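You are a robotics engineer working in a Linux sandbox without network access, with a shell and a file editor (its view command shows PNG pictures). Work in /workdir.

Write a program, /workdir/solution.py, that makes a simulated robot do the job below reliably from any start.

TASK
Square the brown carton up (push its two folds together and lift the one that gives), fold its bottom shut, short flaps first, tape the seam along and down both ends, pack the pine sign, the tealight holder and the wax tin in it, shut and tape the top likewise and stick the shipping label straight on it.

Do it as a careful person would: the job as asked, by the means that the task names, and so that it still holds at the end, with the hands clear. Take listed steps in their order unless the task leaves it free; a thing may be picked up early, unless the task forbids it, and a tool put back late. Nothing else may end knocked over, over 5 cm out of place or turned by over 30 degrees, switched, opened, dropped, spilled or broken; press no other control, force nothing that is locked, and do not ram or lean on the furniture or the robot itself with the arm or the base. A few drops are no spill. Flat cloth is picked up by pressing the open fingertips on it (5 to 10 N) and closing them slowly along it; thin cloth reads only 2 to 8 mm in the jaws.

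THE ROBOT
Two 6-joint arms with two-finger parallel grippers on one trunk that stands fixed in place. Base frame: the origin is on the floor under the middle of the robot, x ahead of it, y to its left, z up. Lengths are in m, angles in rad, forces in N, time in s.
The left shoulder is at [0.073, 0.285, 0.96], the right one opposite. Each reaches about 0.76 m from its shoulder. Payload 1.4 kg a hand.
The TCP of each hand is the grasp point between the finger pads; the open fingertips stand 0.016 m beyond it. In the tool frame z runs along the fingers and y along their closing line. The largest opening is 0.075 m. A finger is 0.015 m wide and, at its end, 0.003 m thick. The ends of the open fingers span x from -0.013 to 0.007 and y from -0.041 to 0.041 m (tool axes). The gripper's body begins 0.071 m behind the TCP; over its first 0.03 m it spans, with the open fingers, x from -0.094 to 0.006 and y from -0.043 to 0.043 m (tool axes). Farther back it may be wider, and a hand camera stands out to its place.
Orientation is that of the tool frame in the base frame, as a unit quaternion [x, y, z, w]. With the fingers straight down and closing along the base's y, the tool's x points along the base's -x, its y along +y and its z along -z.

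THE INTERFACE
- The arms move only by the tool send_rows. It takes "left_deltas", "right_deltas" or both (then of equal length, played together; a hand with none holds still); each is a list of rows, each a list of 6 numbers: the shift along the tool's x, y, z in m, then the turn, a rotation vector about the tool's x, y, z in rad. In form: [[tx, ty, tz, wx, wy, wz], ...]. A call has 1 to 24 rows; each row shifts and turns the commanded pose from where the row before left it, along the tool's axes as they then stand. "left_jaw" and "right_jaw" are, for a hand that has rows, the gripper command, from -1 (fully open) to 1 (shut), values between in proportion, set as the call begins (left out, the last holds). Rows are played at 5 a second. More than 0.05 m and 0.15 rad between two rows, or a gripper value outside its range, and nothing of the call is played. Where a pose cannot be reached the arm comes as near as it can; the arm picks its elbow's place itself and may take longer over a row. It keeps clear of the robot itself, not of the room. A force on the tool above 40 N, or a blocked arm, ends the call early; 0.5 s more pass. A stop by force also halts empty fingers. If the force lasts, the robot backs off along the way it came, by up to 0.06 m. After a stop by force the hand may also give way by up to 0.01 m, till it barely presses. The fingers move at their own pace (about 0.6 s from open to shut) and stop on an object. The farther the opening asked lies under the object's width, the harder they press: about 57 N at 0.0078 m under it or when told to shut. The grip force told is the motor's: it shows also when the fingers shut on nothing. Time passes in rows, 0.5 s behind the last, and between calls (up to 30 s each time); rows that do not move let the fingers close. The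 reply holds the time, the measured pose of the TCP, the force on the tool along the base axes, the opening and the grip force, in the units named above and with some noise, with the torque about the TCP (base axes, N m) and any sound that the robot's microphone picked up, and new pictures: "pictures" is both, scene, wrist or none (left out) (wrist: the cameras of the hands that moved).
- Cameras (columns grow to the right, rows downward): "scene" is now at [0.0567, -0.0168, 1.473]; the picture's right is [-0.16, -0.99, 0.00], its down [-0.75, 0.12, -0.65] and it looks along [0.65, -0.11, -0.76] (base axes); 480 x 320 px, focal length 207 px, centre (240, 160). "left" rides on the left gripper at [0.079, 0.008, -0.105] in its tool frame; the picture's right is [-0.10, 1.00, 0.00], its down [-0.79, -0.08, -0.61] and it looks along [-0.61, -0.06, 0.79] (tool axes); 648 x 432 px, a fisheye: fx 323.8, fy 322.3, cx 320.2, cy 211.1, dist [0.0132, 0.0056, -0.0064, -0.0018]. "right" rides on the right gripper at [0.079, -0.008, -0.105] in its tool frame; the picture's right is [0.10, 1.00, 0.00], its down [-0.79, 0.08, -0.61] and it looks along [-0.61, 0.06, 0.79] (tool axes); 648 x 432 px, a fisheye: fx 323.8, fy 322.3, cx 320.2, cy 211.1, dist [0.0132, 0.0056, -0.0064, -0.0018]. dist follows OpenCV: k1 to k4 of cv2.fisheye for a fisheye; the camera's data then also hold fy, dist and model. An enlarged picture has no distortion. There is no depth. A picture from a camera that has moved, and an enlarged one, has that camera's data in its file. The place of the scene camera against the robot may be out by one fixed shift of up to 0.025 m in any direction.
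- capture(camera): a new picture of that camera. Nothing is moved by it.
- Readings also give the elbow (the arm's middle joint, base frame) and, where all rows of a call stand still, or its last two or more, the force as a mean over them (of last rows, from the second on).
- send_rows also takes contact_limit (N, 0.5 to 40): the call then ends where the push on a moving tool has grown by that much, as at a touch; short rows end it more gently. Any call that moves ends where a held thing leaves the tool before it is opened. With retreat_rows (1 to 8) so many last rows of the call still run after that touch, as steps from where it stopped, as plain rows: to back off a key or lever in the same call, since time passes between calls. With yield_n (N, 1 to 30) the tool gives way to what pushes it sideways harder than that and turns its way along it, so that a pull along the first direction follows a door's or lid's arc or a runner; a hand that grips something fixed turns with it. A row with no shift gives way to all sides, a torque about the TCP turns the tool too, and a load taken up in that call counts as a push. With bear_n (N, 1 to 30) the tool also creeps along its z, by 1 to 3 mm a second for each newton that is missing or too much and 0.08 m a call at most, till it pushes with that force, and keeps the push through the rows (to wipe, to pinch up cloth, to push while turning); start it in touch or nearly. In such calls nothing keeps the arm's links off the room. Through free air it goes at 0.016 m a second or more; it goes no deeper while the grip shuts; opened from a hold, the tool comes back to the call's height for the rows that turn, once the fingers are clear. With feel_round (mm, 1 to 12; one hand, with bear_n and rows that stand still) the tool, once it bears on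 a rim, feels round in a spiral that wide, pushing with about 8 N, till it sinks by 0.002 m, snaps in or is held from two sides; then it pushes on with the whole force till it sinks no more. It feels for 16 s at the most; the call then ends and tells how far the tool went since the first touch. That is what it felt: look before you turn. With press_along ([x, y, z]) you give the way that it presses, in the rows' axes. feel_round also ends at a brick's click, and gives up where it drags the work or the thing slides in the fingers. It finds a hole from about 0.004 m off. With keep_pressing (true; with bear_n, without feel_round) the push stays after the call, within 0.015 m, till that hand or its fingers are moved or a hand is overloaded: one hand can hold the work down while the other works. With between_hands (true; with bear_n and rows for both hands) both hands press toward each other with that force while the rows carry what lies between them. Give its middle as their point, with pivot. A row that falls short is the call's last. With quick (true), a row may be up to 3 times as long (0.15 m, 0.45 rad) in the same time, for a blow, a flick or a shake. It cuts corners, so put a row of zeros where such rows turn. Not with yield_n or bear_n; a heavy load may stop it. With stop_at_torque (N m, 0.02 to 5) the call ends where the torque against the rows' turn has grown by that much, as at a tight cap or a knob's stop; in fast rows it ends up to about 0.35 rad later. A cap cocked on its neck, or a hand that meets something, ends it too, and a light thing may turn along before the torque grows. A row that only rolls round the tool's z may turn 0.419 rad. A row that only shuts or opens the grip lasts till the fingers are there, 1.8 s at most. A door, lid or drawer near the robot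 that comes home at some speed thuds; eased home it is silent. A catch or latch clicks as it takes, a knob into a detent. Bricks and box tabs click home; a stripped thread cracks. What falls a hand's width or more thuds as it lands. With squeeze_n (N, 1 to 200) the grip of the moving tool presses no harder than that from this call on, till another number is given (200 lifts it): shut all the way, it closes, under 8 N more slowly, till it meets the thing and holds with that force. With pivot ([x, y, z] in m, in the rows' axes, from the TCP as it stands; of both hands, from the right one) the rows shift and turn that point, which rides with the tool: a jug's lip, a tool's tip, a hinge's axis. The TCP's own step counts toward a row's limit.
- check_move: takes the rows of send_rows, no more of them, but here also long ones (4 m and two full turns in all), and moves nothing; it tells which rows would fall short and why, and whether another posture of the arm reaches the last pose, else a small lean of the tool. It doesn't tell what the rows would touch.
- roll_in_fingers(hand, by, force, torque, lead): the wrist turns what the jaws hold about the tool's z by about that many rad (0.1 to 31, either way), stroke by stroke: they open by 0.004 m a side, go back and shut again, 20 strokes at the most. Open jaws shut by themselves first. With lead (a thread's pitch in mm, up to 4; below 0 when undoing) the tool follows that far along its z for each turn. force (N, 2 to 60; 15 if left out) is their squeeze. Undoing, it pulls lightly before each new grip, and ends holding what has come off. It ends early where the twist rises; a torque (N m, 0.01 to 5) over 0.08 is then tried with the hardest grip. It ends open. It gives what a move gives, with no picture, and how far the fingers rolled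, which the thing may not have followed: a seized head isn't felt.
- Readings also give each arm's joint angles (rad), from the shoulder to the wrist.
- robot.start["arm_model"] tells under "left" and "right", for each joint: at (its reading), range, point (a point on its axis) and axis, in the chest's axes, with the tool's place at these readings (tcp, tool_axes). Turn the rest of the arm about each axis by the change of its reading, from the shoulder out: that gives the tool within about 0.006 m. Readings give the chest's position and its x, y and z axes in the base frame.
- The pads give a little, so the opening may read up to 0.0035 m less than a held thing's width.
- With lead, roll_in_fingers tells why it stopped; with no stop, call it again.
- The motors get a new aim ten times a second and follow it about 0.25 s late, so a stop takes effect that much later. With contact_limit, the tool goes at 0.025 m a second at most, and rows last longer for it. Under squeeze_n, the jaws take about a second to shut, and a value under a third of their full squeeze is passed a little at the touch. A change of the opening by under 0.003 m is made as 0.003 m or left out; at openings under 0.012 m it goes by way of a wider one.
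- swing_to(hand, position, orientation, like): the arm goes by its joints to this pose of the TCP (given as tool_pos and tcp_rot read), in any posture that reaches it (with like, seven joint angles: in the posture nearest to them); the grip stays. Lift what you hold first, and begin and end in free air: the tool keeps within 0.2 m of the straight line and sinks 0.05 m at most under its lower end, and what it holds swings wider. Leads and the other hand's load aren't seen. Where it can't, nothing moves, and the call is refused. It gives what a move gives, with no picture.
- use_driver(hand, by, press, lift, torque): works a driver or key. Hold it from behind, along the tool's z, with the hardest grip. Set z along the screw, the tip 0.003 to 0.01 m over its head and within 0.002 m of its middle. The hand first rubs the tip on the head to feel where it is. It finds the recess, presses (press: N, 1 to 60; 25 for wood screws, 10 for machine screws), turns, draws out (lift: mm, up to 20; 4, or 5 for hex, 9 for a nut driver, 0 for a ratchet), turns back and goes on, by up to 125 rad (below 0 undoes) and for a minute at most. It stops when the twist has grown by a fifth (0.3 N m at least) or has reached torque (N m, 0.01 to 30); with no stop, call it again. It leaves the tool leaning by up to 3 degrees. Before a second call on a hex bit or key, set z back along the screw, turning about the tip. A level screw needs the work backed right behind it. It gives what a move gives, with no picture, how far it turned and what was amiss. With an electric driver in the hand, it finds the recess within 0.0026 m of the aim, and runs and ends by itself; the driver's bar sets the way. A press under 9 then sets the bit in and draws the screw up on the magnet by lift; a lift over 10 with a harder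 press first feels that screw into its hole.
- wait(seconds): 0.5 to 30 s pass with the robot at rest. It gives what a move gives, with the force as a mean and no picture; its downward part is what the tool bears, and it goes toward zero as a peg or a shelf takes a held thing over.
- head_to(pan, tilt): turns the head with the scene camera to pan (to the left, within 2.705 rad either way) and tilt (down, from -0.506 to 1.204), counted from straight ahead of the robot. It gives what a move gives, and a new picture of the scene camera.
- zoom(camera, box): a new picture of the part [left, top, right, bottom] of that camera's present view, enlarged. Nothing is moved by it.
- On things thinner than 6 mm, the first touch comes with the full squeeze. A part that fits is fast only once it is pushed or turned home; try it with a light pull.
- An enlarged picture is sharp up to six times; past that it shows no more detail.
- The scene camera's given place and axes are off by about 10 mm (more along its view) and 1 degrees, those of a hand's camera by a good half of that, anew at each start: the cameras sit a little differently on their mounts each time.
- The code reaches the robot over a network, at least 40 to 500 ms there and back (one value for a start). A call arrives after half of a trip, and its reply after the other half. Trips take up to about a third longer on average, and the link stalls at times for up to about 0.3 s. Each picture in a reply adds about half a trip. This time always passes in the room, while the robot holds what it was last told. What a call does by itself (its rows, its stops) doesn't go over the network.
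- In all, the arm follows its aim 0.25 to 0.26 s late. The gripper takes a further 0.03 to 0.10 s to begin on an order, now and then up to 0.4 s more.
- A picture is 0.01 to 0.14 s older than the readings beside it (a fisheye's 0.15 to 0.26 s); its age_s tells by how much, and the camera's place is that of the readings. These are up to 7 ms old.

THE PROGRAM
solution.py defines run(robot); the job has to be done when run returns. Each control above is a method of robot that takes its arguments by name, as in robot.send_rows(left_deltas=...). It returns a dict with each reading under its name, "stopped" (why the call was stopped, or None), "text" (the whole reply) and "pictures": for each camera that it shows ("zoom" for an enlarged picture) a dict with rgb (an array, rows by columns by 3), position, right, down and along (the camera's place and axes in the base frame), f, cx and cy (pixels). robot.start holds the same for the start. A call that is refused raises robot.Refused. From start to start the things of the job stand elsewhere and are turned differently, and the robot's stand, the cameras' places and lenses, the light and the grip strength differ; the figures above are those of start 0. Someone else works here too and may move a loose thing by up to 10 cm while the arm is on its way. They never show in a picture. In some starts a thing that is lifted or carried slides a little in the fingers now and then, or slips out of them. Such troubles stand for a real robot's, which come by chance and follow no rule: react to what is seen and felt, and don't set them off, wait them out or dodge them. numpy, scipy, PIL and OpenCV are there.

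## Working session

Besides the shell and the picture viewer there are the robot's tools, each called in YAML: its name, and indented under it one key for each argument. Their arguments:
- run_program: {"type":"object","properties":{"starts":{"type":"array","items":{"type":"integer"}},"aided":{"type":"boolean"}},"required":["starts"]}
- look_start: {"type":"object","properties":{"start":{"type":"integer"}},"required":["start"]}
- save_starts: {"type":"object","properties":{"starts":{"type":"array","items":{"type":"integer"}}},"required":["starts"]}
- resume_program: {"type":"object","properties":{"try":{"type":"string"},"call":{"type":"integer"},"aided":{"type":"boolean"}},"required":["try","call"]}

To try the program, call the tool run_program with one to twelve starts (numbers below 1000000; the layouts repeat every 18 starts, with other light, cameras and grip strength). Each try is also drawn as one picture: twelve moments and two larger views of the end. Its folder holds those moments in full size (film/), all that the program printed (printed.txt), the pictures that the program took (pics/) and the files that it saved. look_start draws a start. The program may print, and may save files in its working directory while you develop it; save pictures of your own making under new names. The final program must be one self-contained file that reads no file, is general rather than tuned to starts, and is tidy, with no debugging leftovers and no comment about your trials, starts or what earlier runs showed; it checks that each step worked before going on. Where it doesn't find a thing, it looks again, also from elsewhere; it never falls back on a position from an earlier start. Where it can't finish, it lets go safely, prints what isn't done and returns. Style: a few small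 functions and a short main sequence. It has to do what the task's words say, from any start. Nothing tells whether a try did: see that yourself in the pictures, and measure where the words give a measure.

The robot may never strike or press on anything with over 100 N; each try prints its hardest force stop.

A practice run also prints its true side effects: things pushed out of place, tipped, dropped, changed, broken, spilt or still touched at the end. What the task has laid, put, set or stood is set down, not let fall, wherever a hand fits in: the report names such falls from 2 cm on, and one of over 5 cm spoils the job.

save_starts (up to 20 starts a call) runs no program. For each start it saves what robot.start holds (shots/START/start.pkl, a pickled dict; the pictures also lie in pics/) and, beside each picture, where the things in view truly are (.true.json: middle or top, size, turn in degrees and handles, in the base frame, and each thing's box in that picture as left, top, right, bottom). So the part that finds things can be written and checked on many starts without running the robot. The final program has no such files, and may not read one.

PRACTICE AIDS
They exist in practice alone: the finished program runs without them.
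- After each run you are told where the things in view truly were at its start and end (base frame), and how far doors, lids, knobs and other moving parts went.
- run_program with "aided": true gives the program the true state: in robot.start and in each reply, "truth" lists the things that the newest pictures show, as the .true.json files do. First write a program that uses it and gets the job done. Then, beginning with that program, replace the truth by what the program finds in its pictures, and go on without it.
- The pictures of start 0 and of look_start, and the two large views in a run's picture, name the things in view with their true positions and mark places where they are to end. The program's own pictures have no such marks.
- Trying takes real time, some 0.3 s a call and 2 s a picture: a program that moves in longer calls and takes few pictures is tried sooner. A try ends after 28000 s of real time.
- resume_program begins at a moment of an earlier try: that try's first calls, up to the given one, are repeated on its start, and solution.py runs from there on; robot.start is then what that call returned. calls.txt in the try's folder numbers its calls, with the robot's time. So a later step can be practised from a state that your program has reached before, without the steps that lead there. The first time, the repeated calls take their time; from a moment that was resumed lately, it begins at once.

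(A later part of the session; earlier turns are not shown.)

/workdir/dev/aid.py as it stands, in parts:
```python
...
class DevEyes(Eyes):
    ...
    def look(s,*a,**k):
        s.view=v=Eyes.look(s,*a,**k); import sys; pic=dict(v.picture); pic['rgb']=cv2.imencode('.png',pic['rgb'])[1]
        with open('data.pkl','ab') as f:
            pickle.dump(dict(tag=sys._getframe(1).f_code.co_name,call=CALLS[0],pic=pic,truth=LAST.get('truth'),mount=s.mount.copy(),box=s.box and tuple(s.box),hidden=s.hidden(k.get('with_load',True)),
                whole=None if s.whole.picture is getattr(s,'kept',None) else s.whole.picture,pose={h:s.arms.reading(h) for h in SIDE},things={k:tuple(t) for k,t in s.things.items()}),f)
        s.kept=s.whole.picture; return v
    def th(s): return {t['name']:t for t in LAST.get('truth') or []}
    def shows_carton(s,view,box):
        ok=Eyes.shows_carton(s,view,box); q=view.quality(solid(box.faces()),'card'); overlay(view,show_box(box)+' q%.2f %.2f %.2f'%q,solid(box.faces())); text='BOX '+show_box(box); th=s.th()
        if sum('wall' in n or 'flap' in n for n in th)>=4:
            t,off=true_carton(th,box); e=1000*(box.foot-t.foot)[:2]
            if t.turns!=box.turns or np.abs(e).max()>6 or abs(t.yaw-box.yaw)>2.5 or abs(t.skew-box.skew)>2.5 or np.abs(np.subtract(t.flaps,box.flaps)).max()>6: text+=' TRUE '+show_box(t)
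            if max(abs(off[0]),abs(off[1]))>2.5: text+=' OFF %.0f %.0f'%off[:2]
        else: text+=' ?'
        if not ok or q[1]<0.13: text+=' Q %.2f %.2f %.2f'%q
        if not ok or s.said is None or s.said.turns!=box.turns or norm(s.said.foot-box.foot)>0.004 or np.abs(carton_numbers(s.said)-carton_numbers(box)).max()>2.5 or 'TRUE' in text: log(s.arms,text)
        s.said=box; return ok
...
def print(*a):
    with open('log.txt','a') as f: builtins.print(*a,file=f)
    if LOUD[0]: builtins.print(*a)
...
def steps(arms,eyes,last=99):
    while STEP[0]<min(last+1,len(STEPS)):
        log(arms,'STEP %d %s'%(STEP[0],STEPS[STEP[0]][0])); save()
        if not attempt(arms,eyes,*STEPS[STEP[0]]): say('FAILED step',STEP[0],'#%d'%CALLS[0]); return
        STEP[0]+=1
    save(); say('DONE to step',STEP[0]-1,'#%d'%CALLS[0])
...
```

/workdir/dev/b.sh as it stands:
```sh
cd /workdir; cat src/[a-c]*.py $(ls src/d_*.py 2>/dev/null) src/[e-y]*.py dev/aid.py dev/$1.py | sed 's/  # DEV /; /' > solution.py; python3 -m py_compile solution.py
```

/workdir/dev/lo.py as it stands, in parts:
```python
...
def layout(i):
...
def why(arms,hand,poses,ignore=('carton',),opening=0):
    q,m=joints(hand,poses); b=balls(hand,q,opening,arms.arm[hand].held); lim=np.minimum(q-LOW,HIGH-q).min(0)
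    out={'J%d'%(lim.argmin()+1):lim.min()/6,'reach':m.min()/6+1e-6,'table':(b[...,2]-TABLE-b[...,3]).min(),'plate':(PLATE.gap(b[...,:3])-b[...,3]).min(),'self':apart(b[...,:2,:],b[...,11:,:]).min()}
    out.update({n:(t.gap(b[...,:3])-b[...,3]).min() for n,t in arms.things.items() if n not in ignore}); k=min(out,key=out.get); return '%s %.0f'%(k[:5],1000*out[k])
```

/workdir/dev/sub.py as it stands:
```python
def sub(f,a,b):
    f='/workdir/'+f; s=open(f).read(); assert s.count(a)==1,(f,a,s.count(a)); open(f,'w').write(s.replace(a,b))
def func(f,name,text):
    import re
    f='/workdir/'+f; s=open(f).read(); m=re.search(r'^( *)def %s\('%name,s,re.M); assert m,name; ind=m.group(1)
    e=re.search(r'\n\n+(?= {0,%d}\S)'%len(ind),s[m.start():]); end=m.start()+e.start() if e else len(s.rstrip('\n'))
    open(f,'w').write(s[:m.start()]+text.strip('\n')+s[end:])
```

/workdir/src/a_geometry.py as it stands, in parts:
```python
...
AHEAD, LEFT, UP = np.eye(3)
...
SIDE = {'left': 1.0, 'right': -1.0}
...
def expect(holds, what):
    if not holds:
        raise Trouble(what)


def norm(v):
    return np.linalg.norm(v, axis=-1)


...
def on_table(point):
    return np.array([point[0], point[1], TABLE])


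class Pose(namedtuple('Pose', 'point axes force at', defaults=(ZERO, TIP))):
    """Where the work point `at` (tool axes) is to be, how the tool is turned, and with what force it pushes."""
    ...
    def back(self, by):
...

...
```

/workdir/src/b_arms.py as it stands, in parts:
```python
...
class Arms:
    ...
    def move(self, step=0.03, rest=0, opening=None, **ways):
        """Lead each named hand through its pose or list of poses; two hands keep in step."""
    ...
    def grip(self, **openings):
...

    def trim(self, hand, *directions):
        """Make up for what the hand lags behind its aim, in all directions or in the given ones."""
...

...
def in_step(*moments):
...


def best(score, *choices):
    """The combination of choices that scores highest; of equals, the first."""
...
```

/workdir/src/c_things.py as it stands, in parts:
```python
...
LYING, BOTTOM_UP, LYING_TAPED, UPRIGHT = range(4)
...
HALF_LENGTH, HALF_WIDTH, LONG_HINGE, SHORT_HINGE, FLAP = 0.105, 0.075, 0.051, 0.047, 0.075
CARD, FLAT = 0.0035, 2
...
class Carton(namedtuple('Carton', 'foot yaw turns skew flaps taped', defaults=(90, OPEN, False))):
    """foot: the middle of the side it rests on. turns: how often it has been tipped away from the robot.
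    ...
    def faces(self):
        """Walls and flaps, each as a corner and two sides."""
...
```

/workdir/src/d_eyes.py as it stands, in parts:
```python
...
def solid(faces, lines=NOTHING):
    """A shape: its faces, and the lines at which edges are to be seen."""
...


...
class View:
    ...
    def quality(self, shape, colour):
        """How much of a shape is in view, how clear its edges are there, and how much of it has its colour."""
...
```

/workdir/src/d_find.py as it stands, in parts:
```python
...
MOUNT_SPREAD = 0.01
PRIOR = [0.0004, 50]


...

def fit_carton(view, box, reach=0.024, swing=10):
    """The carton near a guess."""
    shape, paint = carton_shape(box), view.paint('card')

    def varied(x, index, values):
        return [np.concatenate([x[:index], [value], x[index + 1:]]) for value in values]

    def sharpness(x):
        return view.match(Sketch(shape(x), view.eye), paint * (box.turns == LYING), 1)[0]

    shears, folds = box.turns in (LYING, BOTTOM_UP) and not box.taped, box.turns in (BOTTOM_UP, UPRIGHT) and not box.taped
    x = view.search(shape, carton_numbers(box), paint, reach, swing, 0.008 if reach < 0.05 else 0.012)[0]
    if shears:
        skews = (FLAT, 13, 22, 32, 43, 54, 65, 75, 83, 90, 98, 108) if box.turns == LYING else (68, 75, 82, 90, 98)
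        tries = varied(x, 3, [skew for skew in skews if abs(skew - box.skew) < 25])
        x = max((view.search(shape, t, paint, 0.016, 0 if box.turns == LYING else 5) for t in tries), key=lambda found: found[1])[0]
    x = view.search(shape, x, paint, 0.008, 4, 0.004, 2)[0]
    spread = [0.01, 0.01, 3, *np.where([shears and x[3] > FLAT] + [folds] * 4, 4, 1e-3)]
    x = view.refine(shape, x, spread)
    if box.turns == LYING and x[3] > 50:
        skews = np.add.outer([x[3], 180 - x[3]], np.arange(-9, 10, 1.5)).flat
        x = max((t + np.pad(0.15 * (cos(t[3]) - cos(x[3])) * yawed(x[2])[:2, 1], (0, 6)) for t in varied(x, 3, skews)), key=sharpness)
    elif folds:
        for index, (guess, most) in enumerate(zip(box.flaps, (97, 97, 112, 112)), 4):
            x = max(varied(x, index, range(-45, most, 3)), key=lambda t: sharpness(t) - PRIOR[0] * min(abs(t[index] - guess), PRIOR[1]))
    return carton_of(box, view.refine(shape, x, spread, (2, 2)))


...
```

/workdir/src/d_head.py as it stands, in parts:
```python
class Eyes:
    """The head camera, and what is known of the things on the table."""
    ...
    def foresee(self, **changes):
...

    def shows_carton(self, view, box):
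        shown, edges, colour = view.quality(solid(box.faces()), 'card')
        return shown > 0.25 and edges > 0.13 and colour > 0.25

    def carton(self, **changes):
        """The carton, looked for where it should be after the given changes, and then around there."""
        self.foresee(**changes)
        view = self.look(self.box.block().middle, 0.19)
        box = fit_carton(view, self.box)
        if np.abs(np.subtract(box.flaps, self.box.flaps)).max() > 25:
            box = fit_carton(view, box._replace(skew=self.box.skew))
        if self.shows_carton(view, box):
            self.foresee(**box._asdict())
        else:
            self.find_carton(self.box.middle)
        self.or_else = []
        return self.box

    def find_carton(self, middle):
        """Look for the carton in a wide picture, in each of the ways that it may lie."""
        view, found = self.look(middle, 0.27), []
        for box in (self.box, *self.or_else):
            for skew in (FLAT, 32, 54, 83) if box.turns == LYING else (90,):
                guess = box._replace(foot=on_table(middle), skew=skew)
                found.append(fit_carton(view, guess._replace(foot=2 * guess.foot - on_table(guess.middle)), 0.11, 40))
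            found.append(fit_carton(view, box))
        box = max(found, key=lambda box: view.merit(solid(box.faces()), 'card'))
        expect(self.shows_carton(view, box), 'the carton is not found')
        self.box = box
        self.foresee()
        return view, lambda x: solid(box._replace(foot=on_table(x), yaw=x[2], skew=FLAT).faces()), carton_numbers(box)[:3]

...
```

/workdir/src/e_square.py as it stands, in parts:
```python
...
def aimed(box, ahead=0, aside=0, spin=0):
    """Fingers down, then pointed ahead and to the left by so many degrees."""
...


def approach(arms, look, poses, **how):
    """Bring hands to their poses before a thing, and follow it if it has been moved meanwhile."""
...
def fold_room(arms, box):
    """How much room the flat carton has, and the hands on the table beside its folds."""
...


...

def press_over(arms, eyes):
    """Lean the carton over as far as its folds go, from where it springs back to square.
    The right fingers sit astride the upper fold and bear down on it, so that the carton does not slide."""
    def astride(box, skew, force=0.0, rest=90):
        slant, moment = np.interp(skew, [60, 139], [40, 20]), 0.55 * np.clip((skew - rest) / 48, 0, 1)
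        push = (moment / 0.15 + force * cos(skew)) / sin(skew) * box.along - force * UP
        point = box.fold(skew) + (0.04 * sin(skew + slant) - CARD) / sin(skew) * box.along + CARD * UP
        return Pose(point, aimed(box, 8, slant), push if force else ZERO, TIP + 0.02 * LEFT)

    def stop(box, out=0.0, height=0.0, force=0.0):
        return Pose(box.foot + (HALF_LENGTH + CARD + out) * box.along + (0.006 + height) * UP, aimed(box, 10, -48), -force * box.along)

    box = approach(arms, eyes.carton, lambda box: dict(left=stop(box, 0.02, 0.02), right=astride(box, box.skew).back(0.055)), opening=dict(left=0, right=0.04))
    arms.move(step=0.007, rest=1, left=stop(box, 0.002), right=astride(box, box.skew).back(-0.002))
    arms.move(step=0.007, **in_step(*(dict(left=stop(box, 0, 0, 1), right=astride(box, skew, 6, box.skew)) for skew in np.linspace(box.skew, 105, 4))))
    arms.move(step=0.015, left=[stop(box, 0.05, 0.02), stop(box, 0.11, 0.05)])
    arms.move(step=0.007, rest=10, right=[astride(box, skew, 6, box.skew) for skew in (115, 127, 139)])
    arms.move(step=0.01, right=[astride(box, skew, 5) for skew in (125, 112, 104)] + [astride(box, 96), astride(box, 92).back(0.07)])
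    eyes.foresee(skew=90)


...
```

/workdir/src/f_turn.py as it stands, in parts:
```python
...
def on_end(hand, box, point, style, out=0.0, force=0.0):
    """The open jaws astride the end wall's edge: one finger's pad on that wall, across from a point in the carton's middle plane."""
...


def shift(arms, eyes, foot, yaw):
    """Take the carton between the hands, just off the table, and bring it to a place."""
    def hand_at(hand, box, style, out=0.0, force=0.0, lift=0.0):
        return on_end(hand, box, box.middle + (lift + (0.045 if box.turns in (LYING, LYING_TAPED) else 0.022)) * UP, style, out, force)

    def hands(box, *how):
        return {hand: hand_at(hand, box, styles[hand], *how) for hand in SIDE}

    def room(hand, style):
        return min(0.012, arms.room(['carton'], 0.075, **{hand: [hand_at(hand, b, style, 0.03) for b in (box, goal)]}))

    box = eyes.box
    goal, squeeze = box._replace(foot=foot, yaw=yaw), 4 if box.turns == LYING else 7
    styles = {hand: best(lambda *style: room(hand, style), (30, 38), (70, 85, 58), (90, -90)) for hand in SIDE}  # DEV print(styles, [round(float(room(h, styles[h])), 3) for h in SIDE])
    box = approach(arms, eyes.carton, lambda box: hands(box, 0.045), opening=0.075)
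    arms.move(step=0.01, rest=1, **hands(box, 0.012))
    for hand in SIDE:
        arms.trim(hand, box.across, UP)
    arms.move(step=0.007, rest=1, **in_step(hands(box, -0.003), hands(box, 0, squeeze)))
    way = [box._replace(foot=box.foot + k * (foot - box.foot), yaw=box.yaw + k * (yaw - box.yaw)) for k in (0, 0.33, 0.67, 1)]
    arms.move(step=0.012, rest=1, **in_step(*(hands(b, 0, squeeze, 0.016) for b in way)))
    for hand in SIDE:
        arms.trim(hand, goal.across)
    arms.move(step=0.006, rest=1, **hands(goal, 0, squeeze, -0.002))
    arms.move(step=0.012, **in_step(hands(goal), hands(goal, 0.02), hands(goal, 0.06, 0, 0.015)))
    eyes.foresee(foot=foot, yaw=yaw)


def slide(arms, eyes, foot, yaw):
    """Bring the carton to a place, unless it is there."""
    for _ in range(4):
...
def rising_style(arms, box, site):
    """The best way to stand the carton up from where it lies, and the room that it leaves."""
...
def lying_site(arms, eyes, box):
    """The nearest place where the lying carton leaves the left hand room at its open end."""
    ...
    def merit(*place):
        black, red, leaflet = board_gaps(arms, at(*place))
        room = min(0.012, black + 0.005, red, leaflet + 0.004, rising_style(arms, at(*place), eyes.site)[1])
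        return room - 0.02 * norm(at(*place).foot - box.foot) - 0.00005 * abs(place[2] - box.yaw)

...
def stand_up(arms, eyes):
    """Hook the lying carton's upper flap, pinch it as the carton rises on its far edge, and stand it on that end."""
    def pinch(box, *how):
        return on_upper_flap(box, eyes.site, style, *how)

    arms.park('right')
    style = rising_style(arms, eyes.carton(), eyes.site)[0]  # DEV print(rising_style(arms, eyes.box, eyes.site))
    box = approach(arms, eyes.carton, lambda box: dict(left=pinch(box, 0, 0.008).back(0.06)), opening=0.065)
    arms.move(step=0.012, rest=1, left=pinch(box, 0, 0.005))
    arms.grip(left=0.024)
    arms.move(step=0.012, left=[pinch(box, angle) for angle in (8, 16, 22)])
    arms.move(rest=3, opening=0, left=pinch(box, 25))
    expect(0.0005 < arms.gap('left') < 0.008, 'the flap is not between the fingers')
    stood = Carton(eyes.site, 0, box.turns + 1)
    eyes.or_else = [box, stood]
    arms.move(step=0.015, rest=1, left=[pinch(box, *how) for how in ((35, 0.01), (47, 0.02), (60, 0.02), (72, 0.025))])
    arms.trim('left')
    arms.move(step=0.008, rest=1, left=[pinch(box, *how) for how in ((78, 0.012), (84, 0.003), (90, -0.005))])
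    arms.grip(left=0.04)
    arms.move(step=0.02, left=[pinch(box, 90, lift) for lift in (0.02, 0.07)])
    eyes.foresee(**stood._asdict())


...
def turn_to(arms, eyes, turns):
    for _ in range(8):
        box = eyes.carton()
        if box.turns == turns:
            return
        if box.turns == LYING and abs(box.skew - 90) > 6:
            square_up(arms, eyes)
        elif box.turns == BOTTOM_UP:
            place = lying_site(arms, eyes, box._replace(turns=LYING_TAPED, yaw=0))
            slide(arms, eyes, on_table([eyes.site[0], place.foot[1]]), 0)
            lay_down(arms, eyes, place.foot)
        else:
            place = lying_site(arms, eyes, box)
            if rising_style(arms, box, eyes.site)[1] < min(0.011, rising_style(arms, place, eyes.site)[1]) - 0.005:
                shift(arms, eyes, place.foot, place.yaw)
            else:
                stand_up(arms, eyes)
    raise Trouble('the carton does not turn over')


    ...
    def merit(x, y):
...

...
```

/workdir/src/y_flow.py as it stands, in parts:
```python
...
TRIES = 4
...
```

```bash
cd /workdir && cat > /tmp/e1.py <<'E'
exec(open('/workdir/dev/sub.py').read())
func('src/f_turn.py','shift','''def shift(arms, eyes, foot, yaw):
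    """Take the carton between the hands and bring it to a place: a lying one by its lower folds, else by its end walls."""
    def hand_at(hand, box, style, out=0.0, force=0.0, lift=0.0):
        if lying:
            return at_fold(hand, box, style, out, 0.006 + out / 2, force)
        return on_end(hand, box, box.middle + (lift + 0.022) * UP, style, out, force)

    def hands(box, *how):
        return {hand: hand_at(hand, box, styles[hand], *how) for hand in SIDE}

    def room(hand, style):
        return min(0.012, arms.room(['carton'], opening, **{hand: [hand_at(hand, b, style, out) for b in (box, goal) for out in (0, 0.05)]}))

    box, goal = eyes.box, eyes.box._replace(foot=foot, yaw=yaw)
    lying = box.turns in (LYING, LYING_TAPED)
    opening, squeeze, choices = (0, 5, ((10, 0, -12, -24), (45, 38))) if lying else (0.075, 7, ((30, 38), (70, 85, 58), (90, -90)))
    styles = {hand: best(lambda *style: room(hand, style), *choices) for hand in SIDE}  # DEV print(styles, [round(float(room(h, styles[h])), 3) for h in SIDE])
    box = approach(arms, eyes.carton, lambda box: hands(box, 0.04), opening=opening)
    arms.move(step=0.01, rest=1, **hands(box, 0.012))
    for hand in SIDE:
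        arms.trim(hand, box.across, UP)
    arms.move(step=0.007, rest=1, **in_step(hands(box, -0.003), hands(box, 0, squeeze)))
    way = [box._replace(foot=box.foot + k * (foot - box.foot), yaw=box.yaw + k * (yaw - box.yaw)) for k in (0, 0.33, 0.67, 1)]
    arms.move(step=0.012, rest=1, **in_step(*(hands(b, 0, squeeze, 0.012) for b in way)))
    for hand in SIDE:
        arms.trim(hand, goal.across)
    arms.move(step=0.006, rest=1, **hands(goal, 0, squeeze, -0.002))
    arms.move(step=0.012, **in_step(hands(goal), hands(goal, 0.02), hands(goal, 0.05, 0, 0.015)))
    eyes.foresee(foot=foot, yaw=yaw)
''')
sub('src/e_square.py','''    def stop(box, out=0.0, height=0.0, force=0.0):
        return Pose(box.foot + (HALF_LENGTH + CARD + out) * box.along + (0.006 + height) * UP, aimed(box, 10, -48), -force * box.along)
''','''    def stop(box, *how):
        return at_fold('left', box, (10, 48), *how)
''')
sub('src/e_square.py','''def press_over(arms, eyes):''','''def at_fold(hand, box, style, out=0.0, height=0.0, force=0.0):
    """The shut fingers at the lying carton's lower fold; style: how far they point ahead and inward."""
    outward, axes = SIDE[hand] * box.along, aimed(box, style[0], -SIDE[hand] * style[1])
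    return Pose(box.foot + (HALF_LENGTH + CARD + out) * outward + (0.006 + height) * UP, axes, -force * outward)


def press_over(arms, eyes):''')
sub('src/f_turn.py',"leaflet + 0.004, rising_style(arms, at(*place), eyes.site)[1])","leaflet + 0.004, rising_style(arms, at(*place), eyes.site)[1] - 0.008)")
sub('src/f_turn.py',"< min(0.011, rising_style(arms, place, eyes.site)[1]) - 0.005:","< min(0.008, rising_style(arms, place, eyes.site)[1] - 0.008):")
sub('src/f_turn.py',"""pinch(box, 0, 0.008).back(0.06)), opening=0.065)
    arms.move(step=0.012, rest=1, left=pinch(box, 0, 0.005))
    arms.grip(left=0.024)""","""pinch(box, 0, 0.02).back(0.06)), opening=0.075)
    arms.move(step=0.012, left=[pinch(box, 0, 0.02), pinch(box, 0, 0.007)])
    arms.grip(left=0.026)""")
E
python3 /tmp/e1.py; cat > /tmp/t1.py <<'E'
exec(open('/workdir/dev/lo.py').read())
import time
for i in range(18):
    arms,e=layout(i); box=e.box
    at=lambda x,y: box._replace(foot=on_table([x,y]),yaw=0)
    goal=at(*best(lambda *p: fold_room(arms,at(*p))-0.02*norm(at(*p).foot-e.site), e.site[0]+np.arange(-0.01,0.05,0.01),np.arange(-0.1,0.15,0.005)))
    b=Carton(on_table([goal.foot[0]-0.01,-0.12]),0,0,90); t0=time.time()
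    p=lying_site(arms,e,b); s='%d %.1fs %s %s %s %d'%(i,time.time()-t0,p.foot[:2].round(2),p.yaw,rising_style(arms,p,e.site)[0],round(1000*rising_style(arms,p,e.site)[1]))
    for h in SIDE:
        W=lambda st:[at_fold(h,c,st,o,0.006+o/2) for c in (b,p) for o in (0,0.05)]
        st=best(lambda *st:min(0.012,arms.room(['carton'],0,**{h:W(st)})),(10,0,-12,-24),(45,38)); s+=' | %s %s'%(st,why(arms,h,W(st)))
    print(s)
E
python3 /tmp/t1.py
```

```text
0 0.6s [ 0.42 -0.09] 0 (0.035, 40, 1) 20 | (10, 45) table 24 | (10, 45) table 24
1 0.6s [ 0.39 -0.09] -10 (0.035, 40, 1) 20 | (10, 45) table 24 | (10, 45) table 24
2 0.6s [ 0.42 -0.11] 0 (0.035, 40, 1) 20 | (10, 45) table 24 | (10, 45) table 24
3 0.6s [ 0.42 -0.09] 0 (0.035, 40, 1) 20 | (10, 45) table 24 | (10, 45) red b 15
4 0.6s [ 0.42 -0.13] 0 (0.025, 30, 1) 20 | (10, 45) table 24 | (10, 45) table 24
5 0.6s [ 0.38 -0.09] -10 (0.05, 40, -1) 20 | (10, 45) table 24 | (10, 45) red b 15
6 0.6s [ 0.42 -0.09] 0 (0.035, 40, 1) 20 | (10, 45) table 24 | (10, 45) table 24
7 0.6s [ 0.43 -0.11] 0 (0.035, 40, 1) 20 | (10, 45) table 24 | (10, 45) table 24
8 0.6s [ 0.36 -0.09] -20 (0.035, 40, -1) 20 | (10, 45) table 24 | (0, 38) plate 14
9 0.6s [ 0.38 -0.09] -10 (0.05, 40, -1) 20 | (10, 45) table 24 | (10, 45) red b 16
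10 0.6s [ 0.36 -0.  ] -20 (0.035, 40, -1) 20 | (10, 45) table 24 | (0, 38) plate 9
11 0.6s [ 0.42 -0.09] 0 (0.035, 40, 1) 20 | (10, 45) table 24 | (10, 38) red b 13
12 0.6s [ 0.42 -0.09] 0 (0.035, 40, 1) 20 | (10, 45) table 24 | (10, 45) table 24
13 0.6s [ 0.42 -0.11] 0 (0.035, 40, 1) 20 | (10, 45) table 24 | (10, 45) table 24
14 0.6s [ 0.36 -0.  ] -20 (0.025, 30, 1) 16 | (10, 45) table 24 | (0, 38) plate 14
15 0.7s [ 0.36 -0.09] -20 (0.05, 40, 1) 20 | (10, 45) table 24 | (0, 38) plate 14
16 0.6s [ 0.33 -0.09] -20 (0.05, 40, -1) 20 | (10, 45) table 24 | (-12, 38) plate 8
17 0.6s [ 0.42 -0.12] 0 (0.035, 40, 1) 20 | (10, 45) table 24 | (10, 45) table 24
```

```bash
cd /workdir && cat > /tmp/e1.py <<'E'
exec(open('/workdir/dev/sub.py').read())
import re
sub('src/d_find.py',"PRIOR = [0.0004, 50]\n","")
sub('src/d_find.py',"PRIOR[0] * min(abs(t[index] - guess), PRIOR[1])","0.0006 * min(abs(t[index] - guess), 35)")
sub('src/d_find.py','''def fit_carton(view, box, reach=0.024, swing=10):
    """The carton near a guess."""''','''def fit_carton(view, box, reach=0.024, swing=10, stiff=False):
    """The carton near a guess; a stiff one keeps its skew and its flaps."""''')
sub('src/d_find.py',"shears, folds = box.turns in (LYING, BOTTOM_UP) and not box.taped, box.turns in (BOTTOM_UP, UPRIGHT) and not box.taped",
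"shears, folds = (box.turns in ways and not (stiff or box.taped) for ways in ((LYING, BOTTOM_UP), (BOTTOM_UP, UPRIGHT)))")
sub('src/d_find.py',"if box.turns == LYING and x[3] > 50:","if shears and box.turns == LYING and x[3] > 50:")
sub('src/d_head.py','''    def shows_carton(self, view, box):
        shown, edges, colour = view.quality(solid(box.faces()), 'card')
        return shown > 0.25 and edges > 0.13 and colour > 0.25

    def carton(self, **changes):''','''    def shows_carton(self, view, box, plainly):
        shown, edges, colour = view.quality(solid(box.faces()), 'card')
        return shown > 0.25 and (edges > 0.16 and colour > 0.25 or not plainly and edges > 0.085 and colour > 0.5)

    def carton_place(self):
        """The carton, when only its place can have changed."""
        return self.carton(stiff=True)

    def carton(self, stiff=False, **changes):''')
sub('src/d_head.py',"box = fit_carton(view, self.box)\n","box = fit_carton(view, self.box, stiff=stiff)\n")
sub('src/d_head.py','''        if self.shows_carton(view, box):
            self.foresee(**box._asdict())
        else:
            self.find_carton(self.box.middle)''','''        if self.shows_carton(view, box, True):
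            self.foresee(**box._asdict())
        else:
            self.find_carton(self.box.middle, box)''')
sub('src/d_head.py','''    def find_carton(self, middle):
        """Look for the carton in a wide picture, in each of the ways that it may lie."""
        view, found = self.look(middle, 0.27), []''','''    def find_carton(self, middle, *likely):
        """Look for the carton in a wide picture, in each of the ways that it may lie."""
        view, found = self.look(middle, 0.27), list(likely)''')
sub('src/d_head.py',"view.merit(solid(box.faces()), 'card'))\n        expect(self.shows_carton(view, box), ","view.merit(solid(box.faces()), 'card') * (1.15 if any(box is other for other in likely) else 1))\n        expect(self.shows_carton(view, box, False), ")
for f in 'e_square f_turn g_flaps i_pack j_label'.split():
    p='/workdir/src/%s.py'%f; s=open(p).read(); s=s.replace('approach(arms, eyes.carton,','approach(arms, eyes.carton_place,'); open(p,'w').write(s)
sub('dev/aid.py','''    def shows_carton(s,view,box):
        ok=Eyes.shows_carton(s,view,box);''','''    def shows_carton(s,view,box,plainly):
        ok=Eyes.shows_carton(s,view,box,plainly);''')
E
python3 /tmp/e1.py; cat > dev/m1.py <<'E'
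TRACE=set(); SHOW='zoom'; TRIES=2
def main(arms,eyes):
    steps(arms,eyes,7)
E
sh dev/b.sh m1; grep -n "fit_carton(view, box._replace(skew" src/d_head.py
```

```text
87:            box = fit_carton(view, box._replace(skew=self.box.skew))
```

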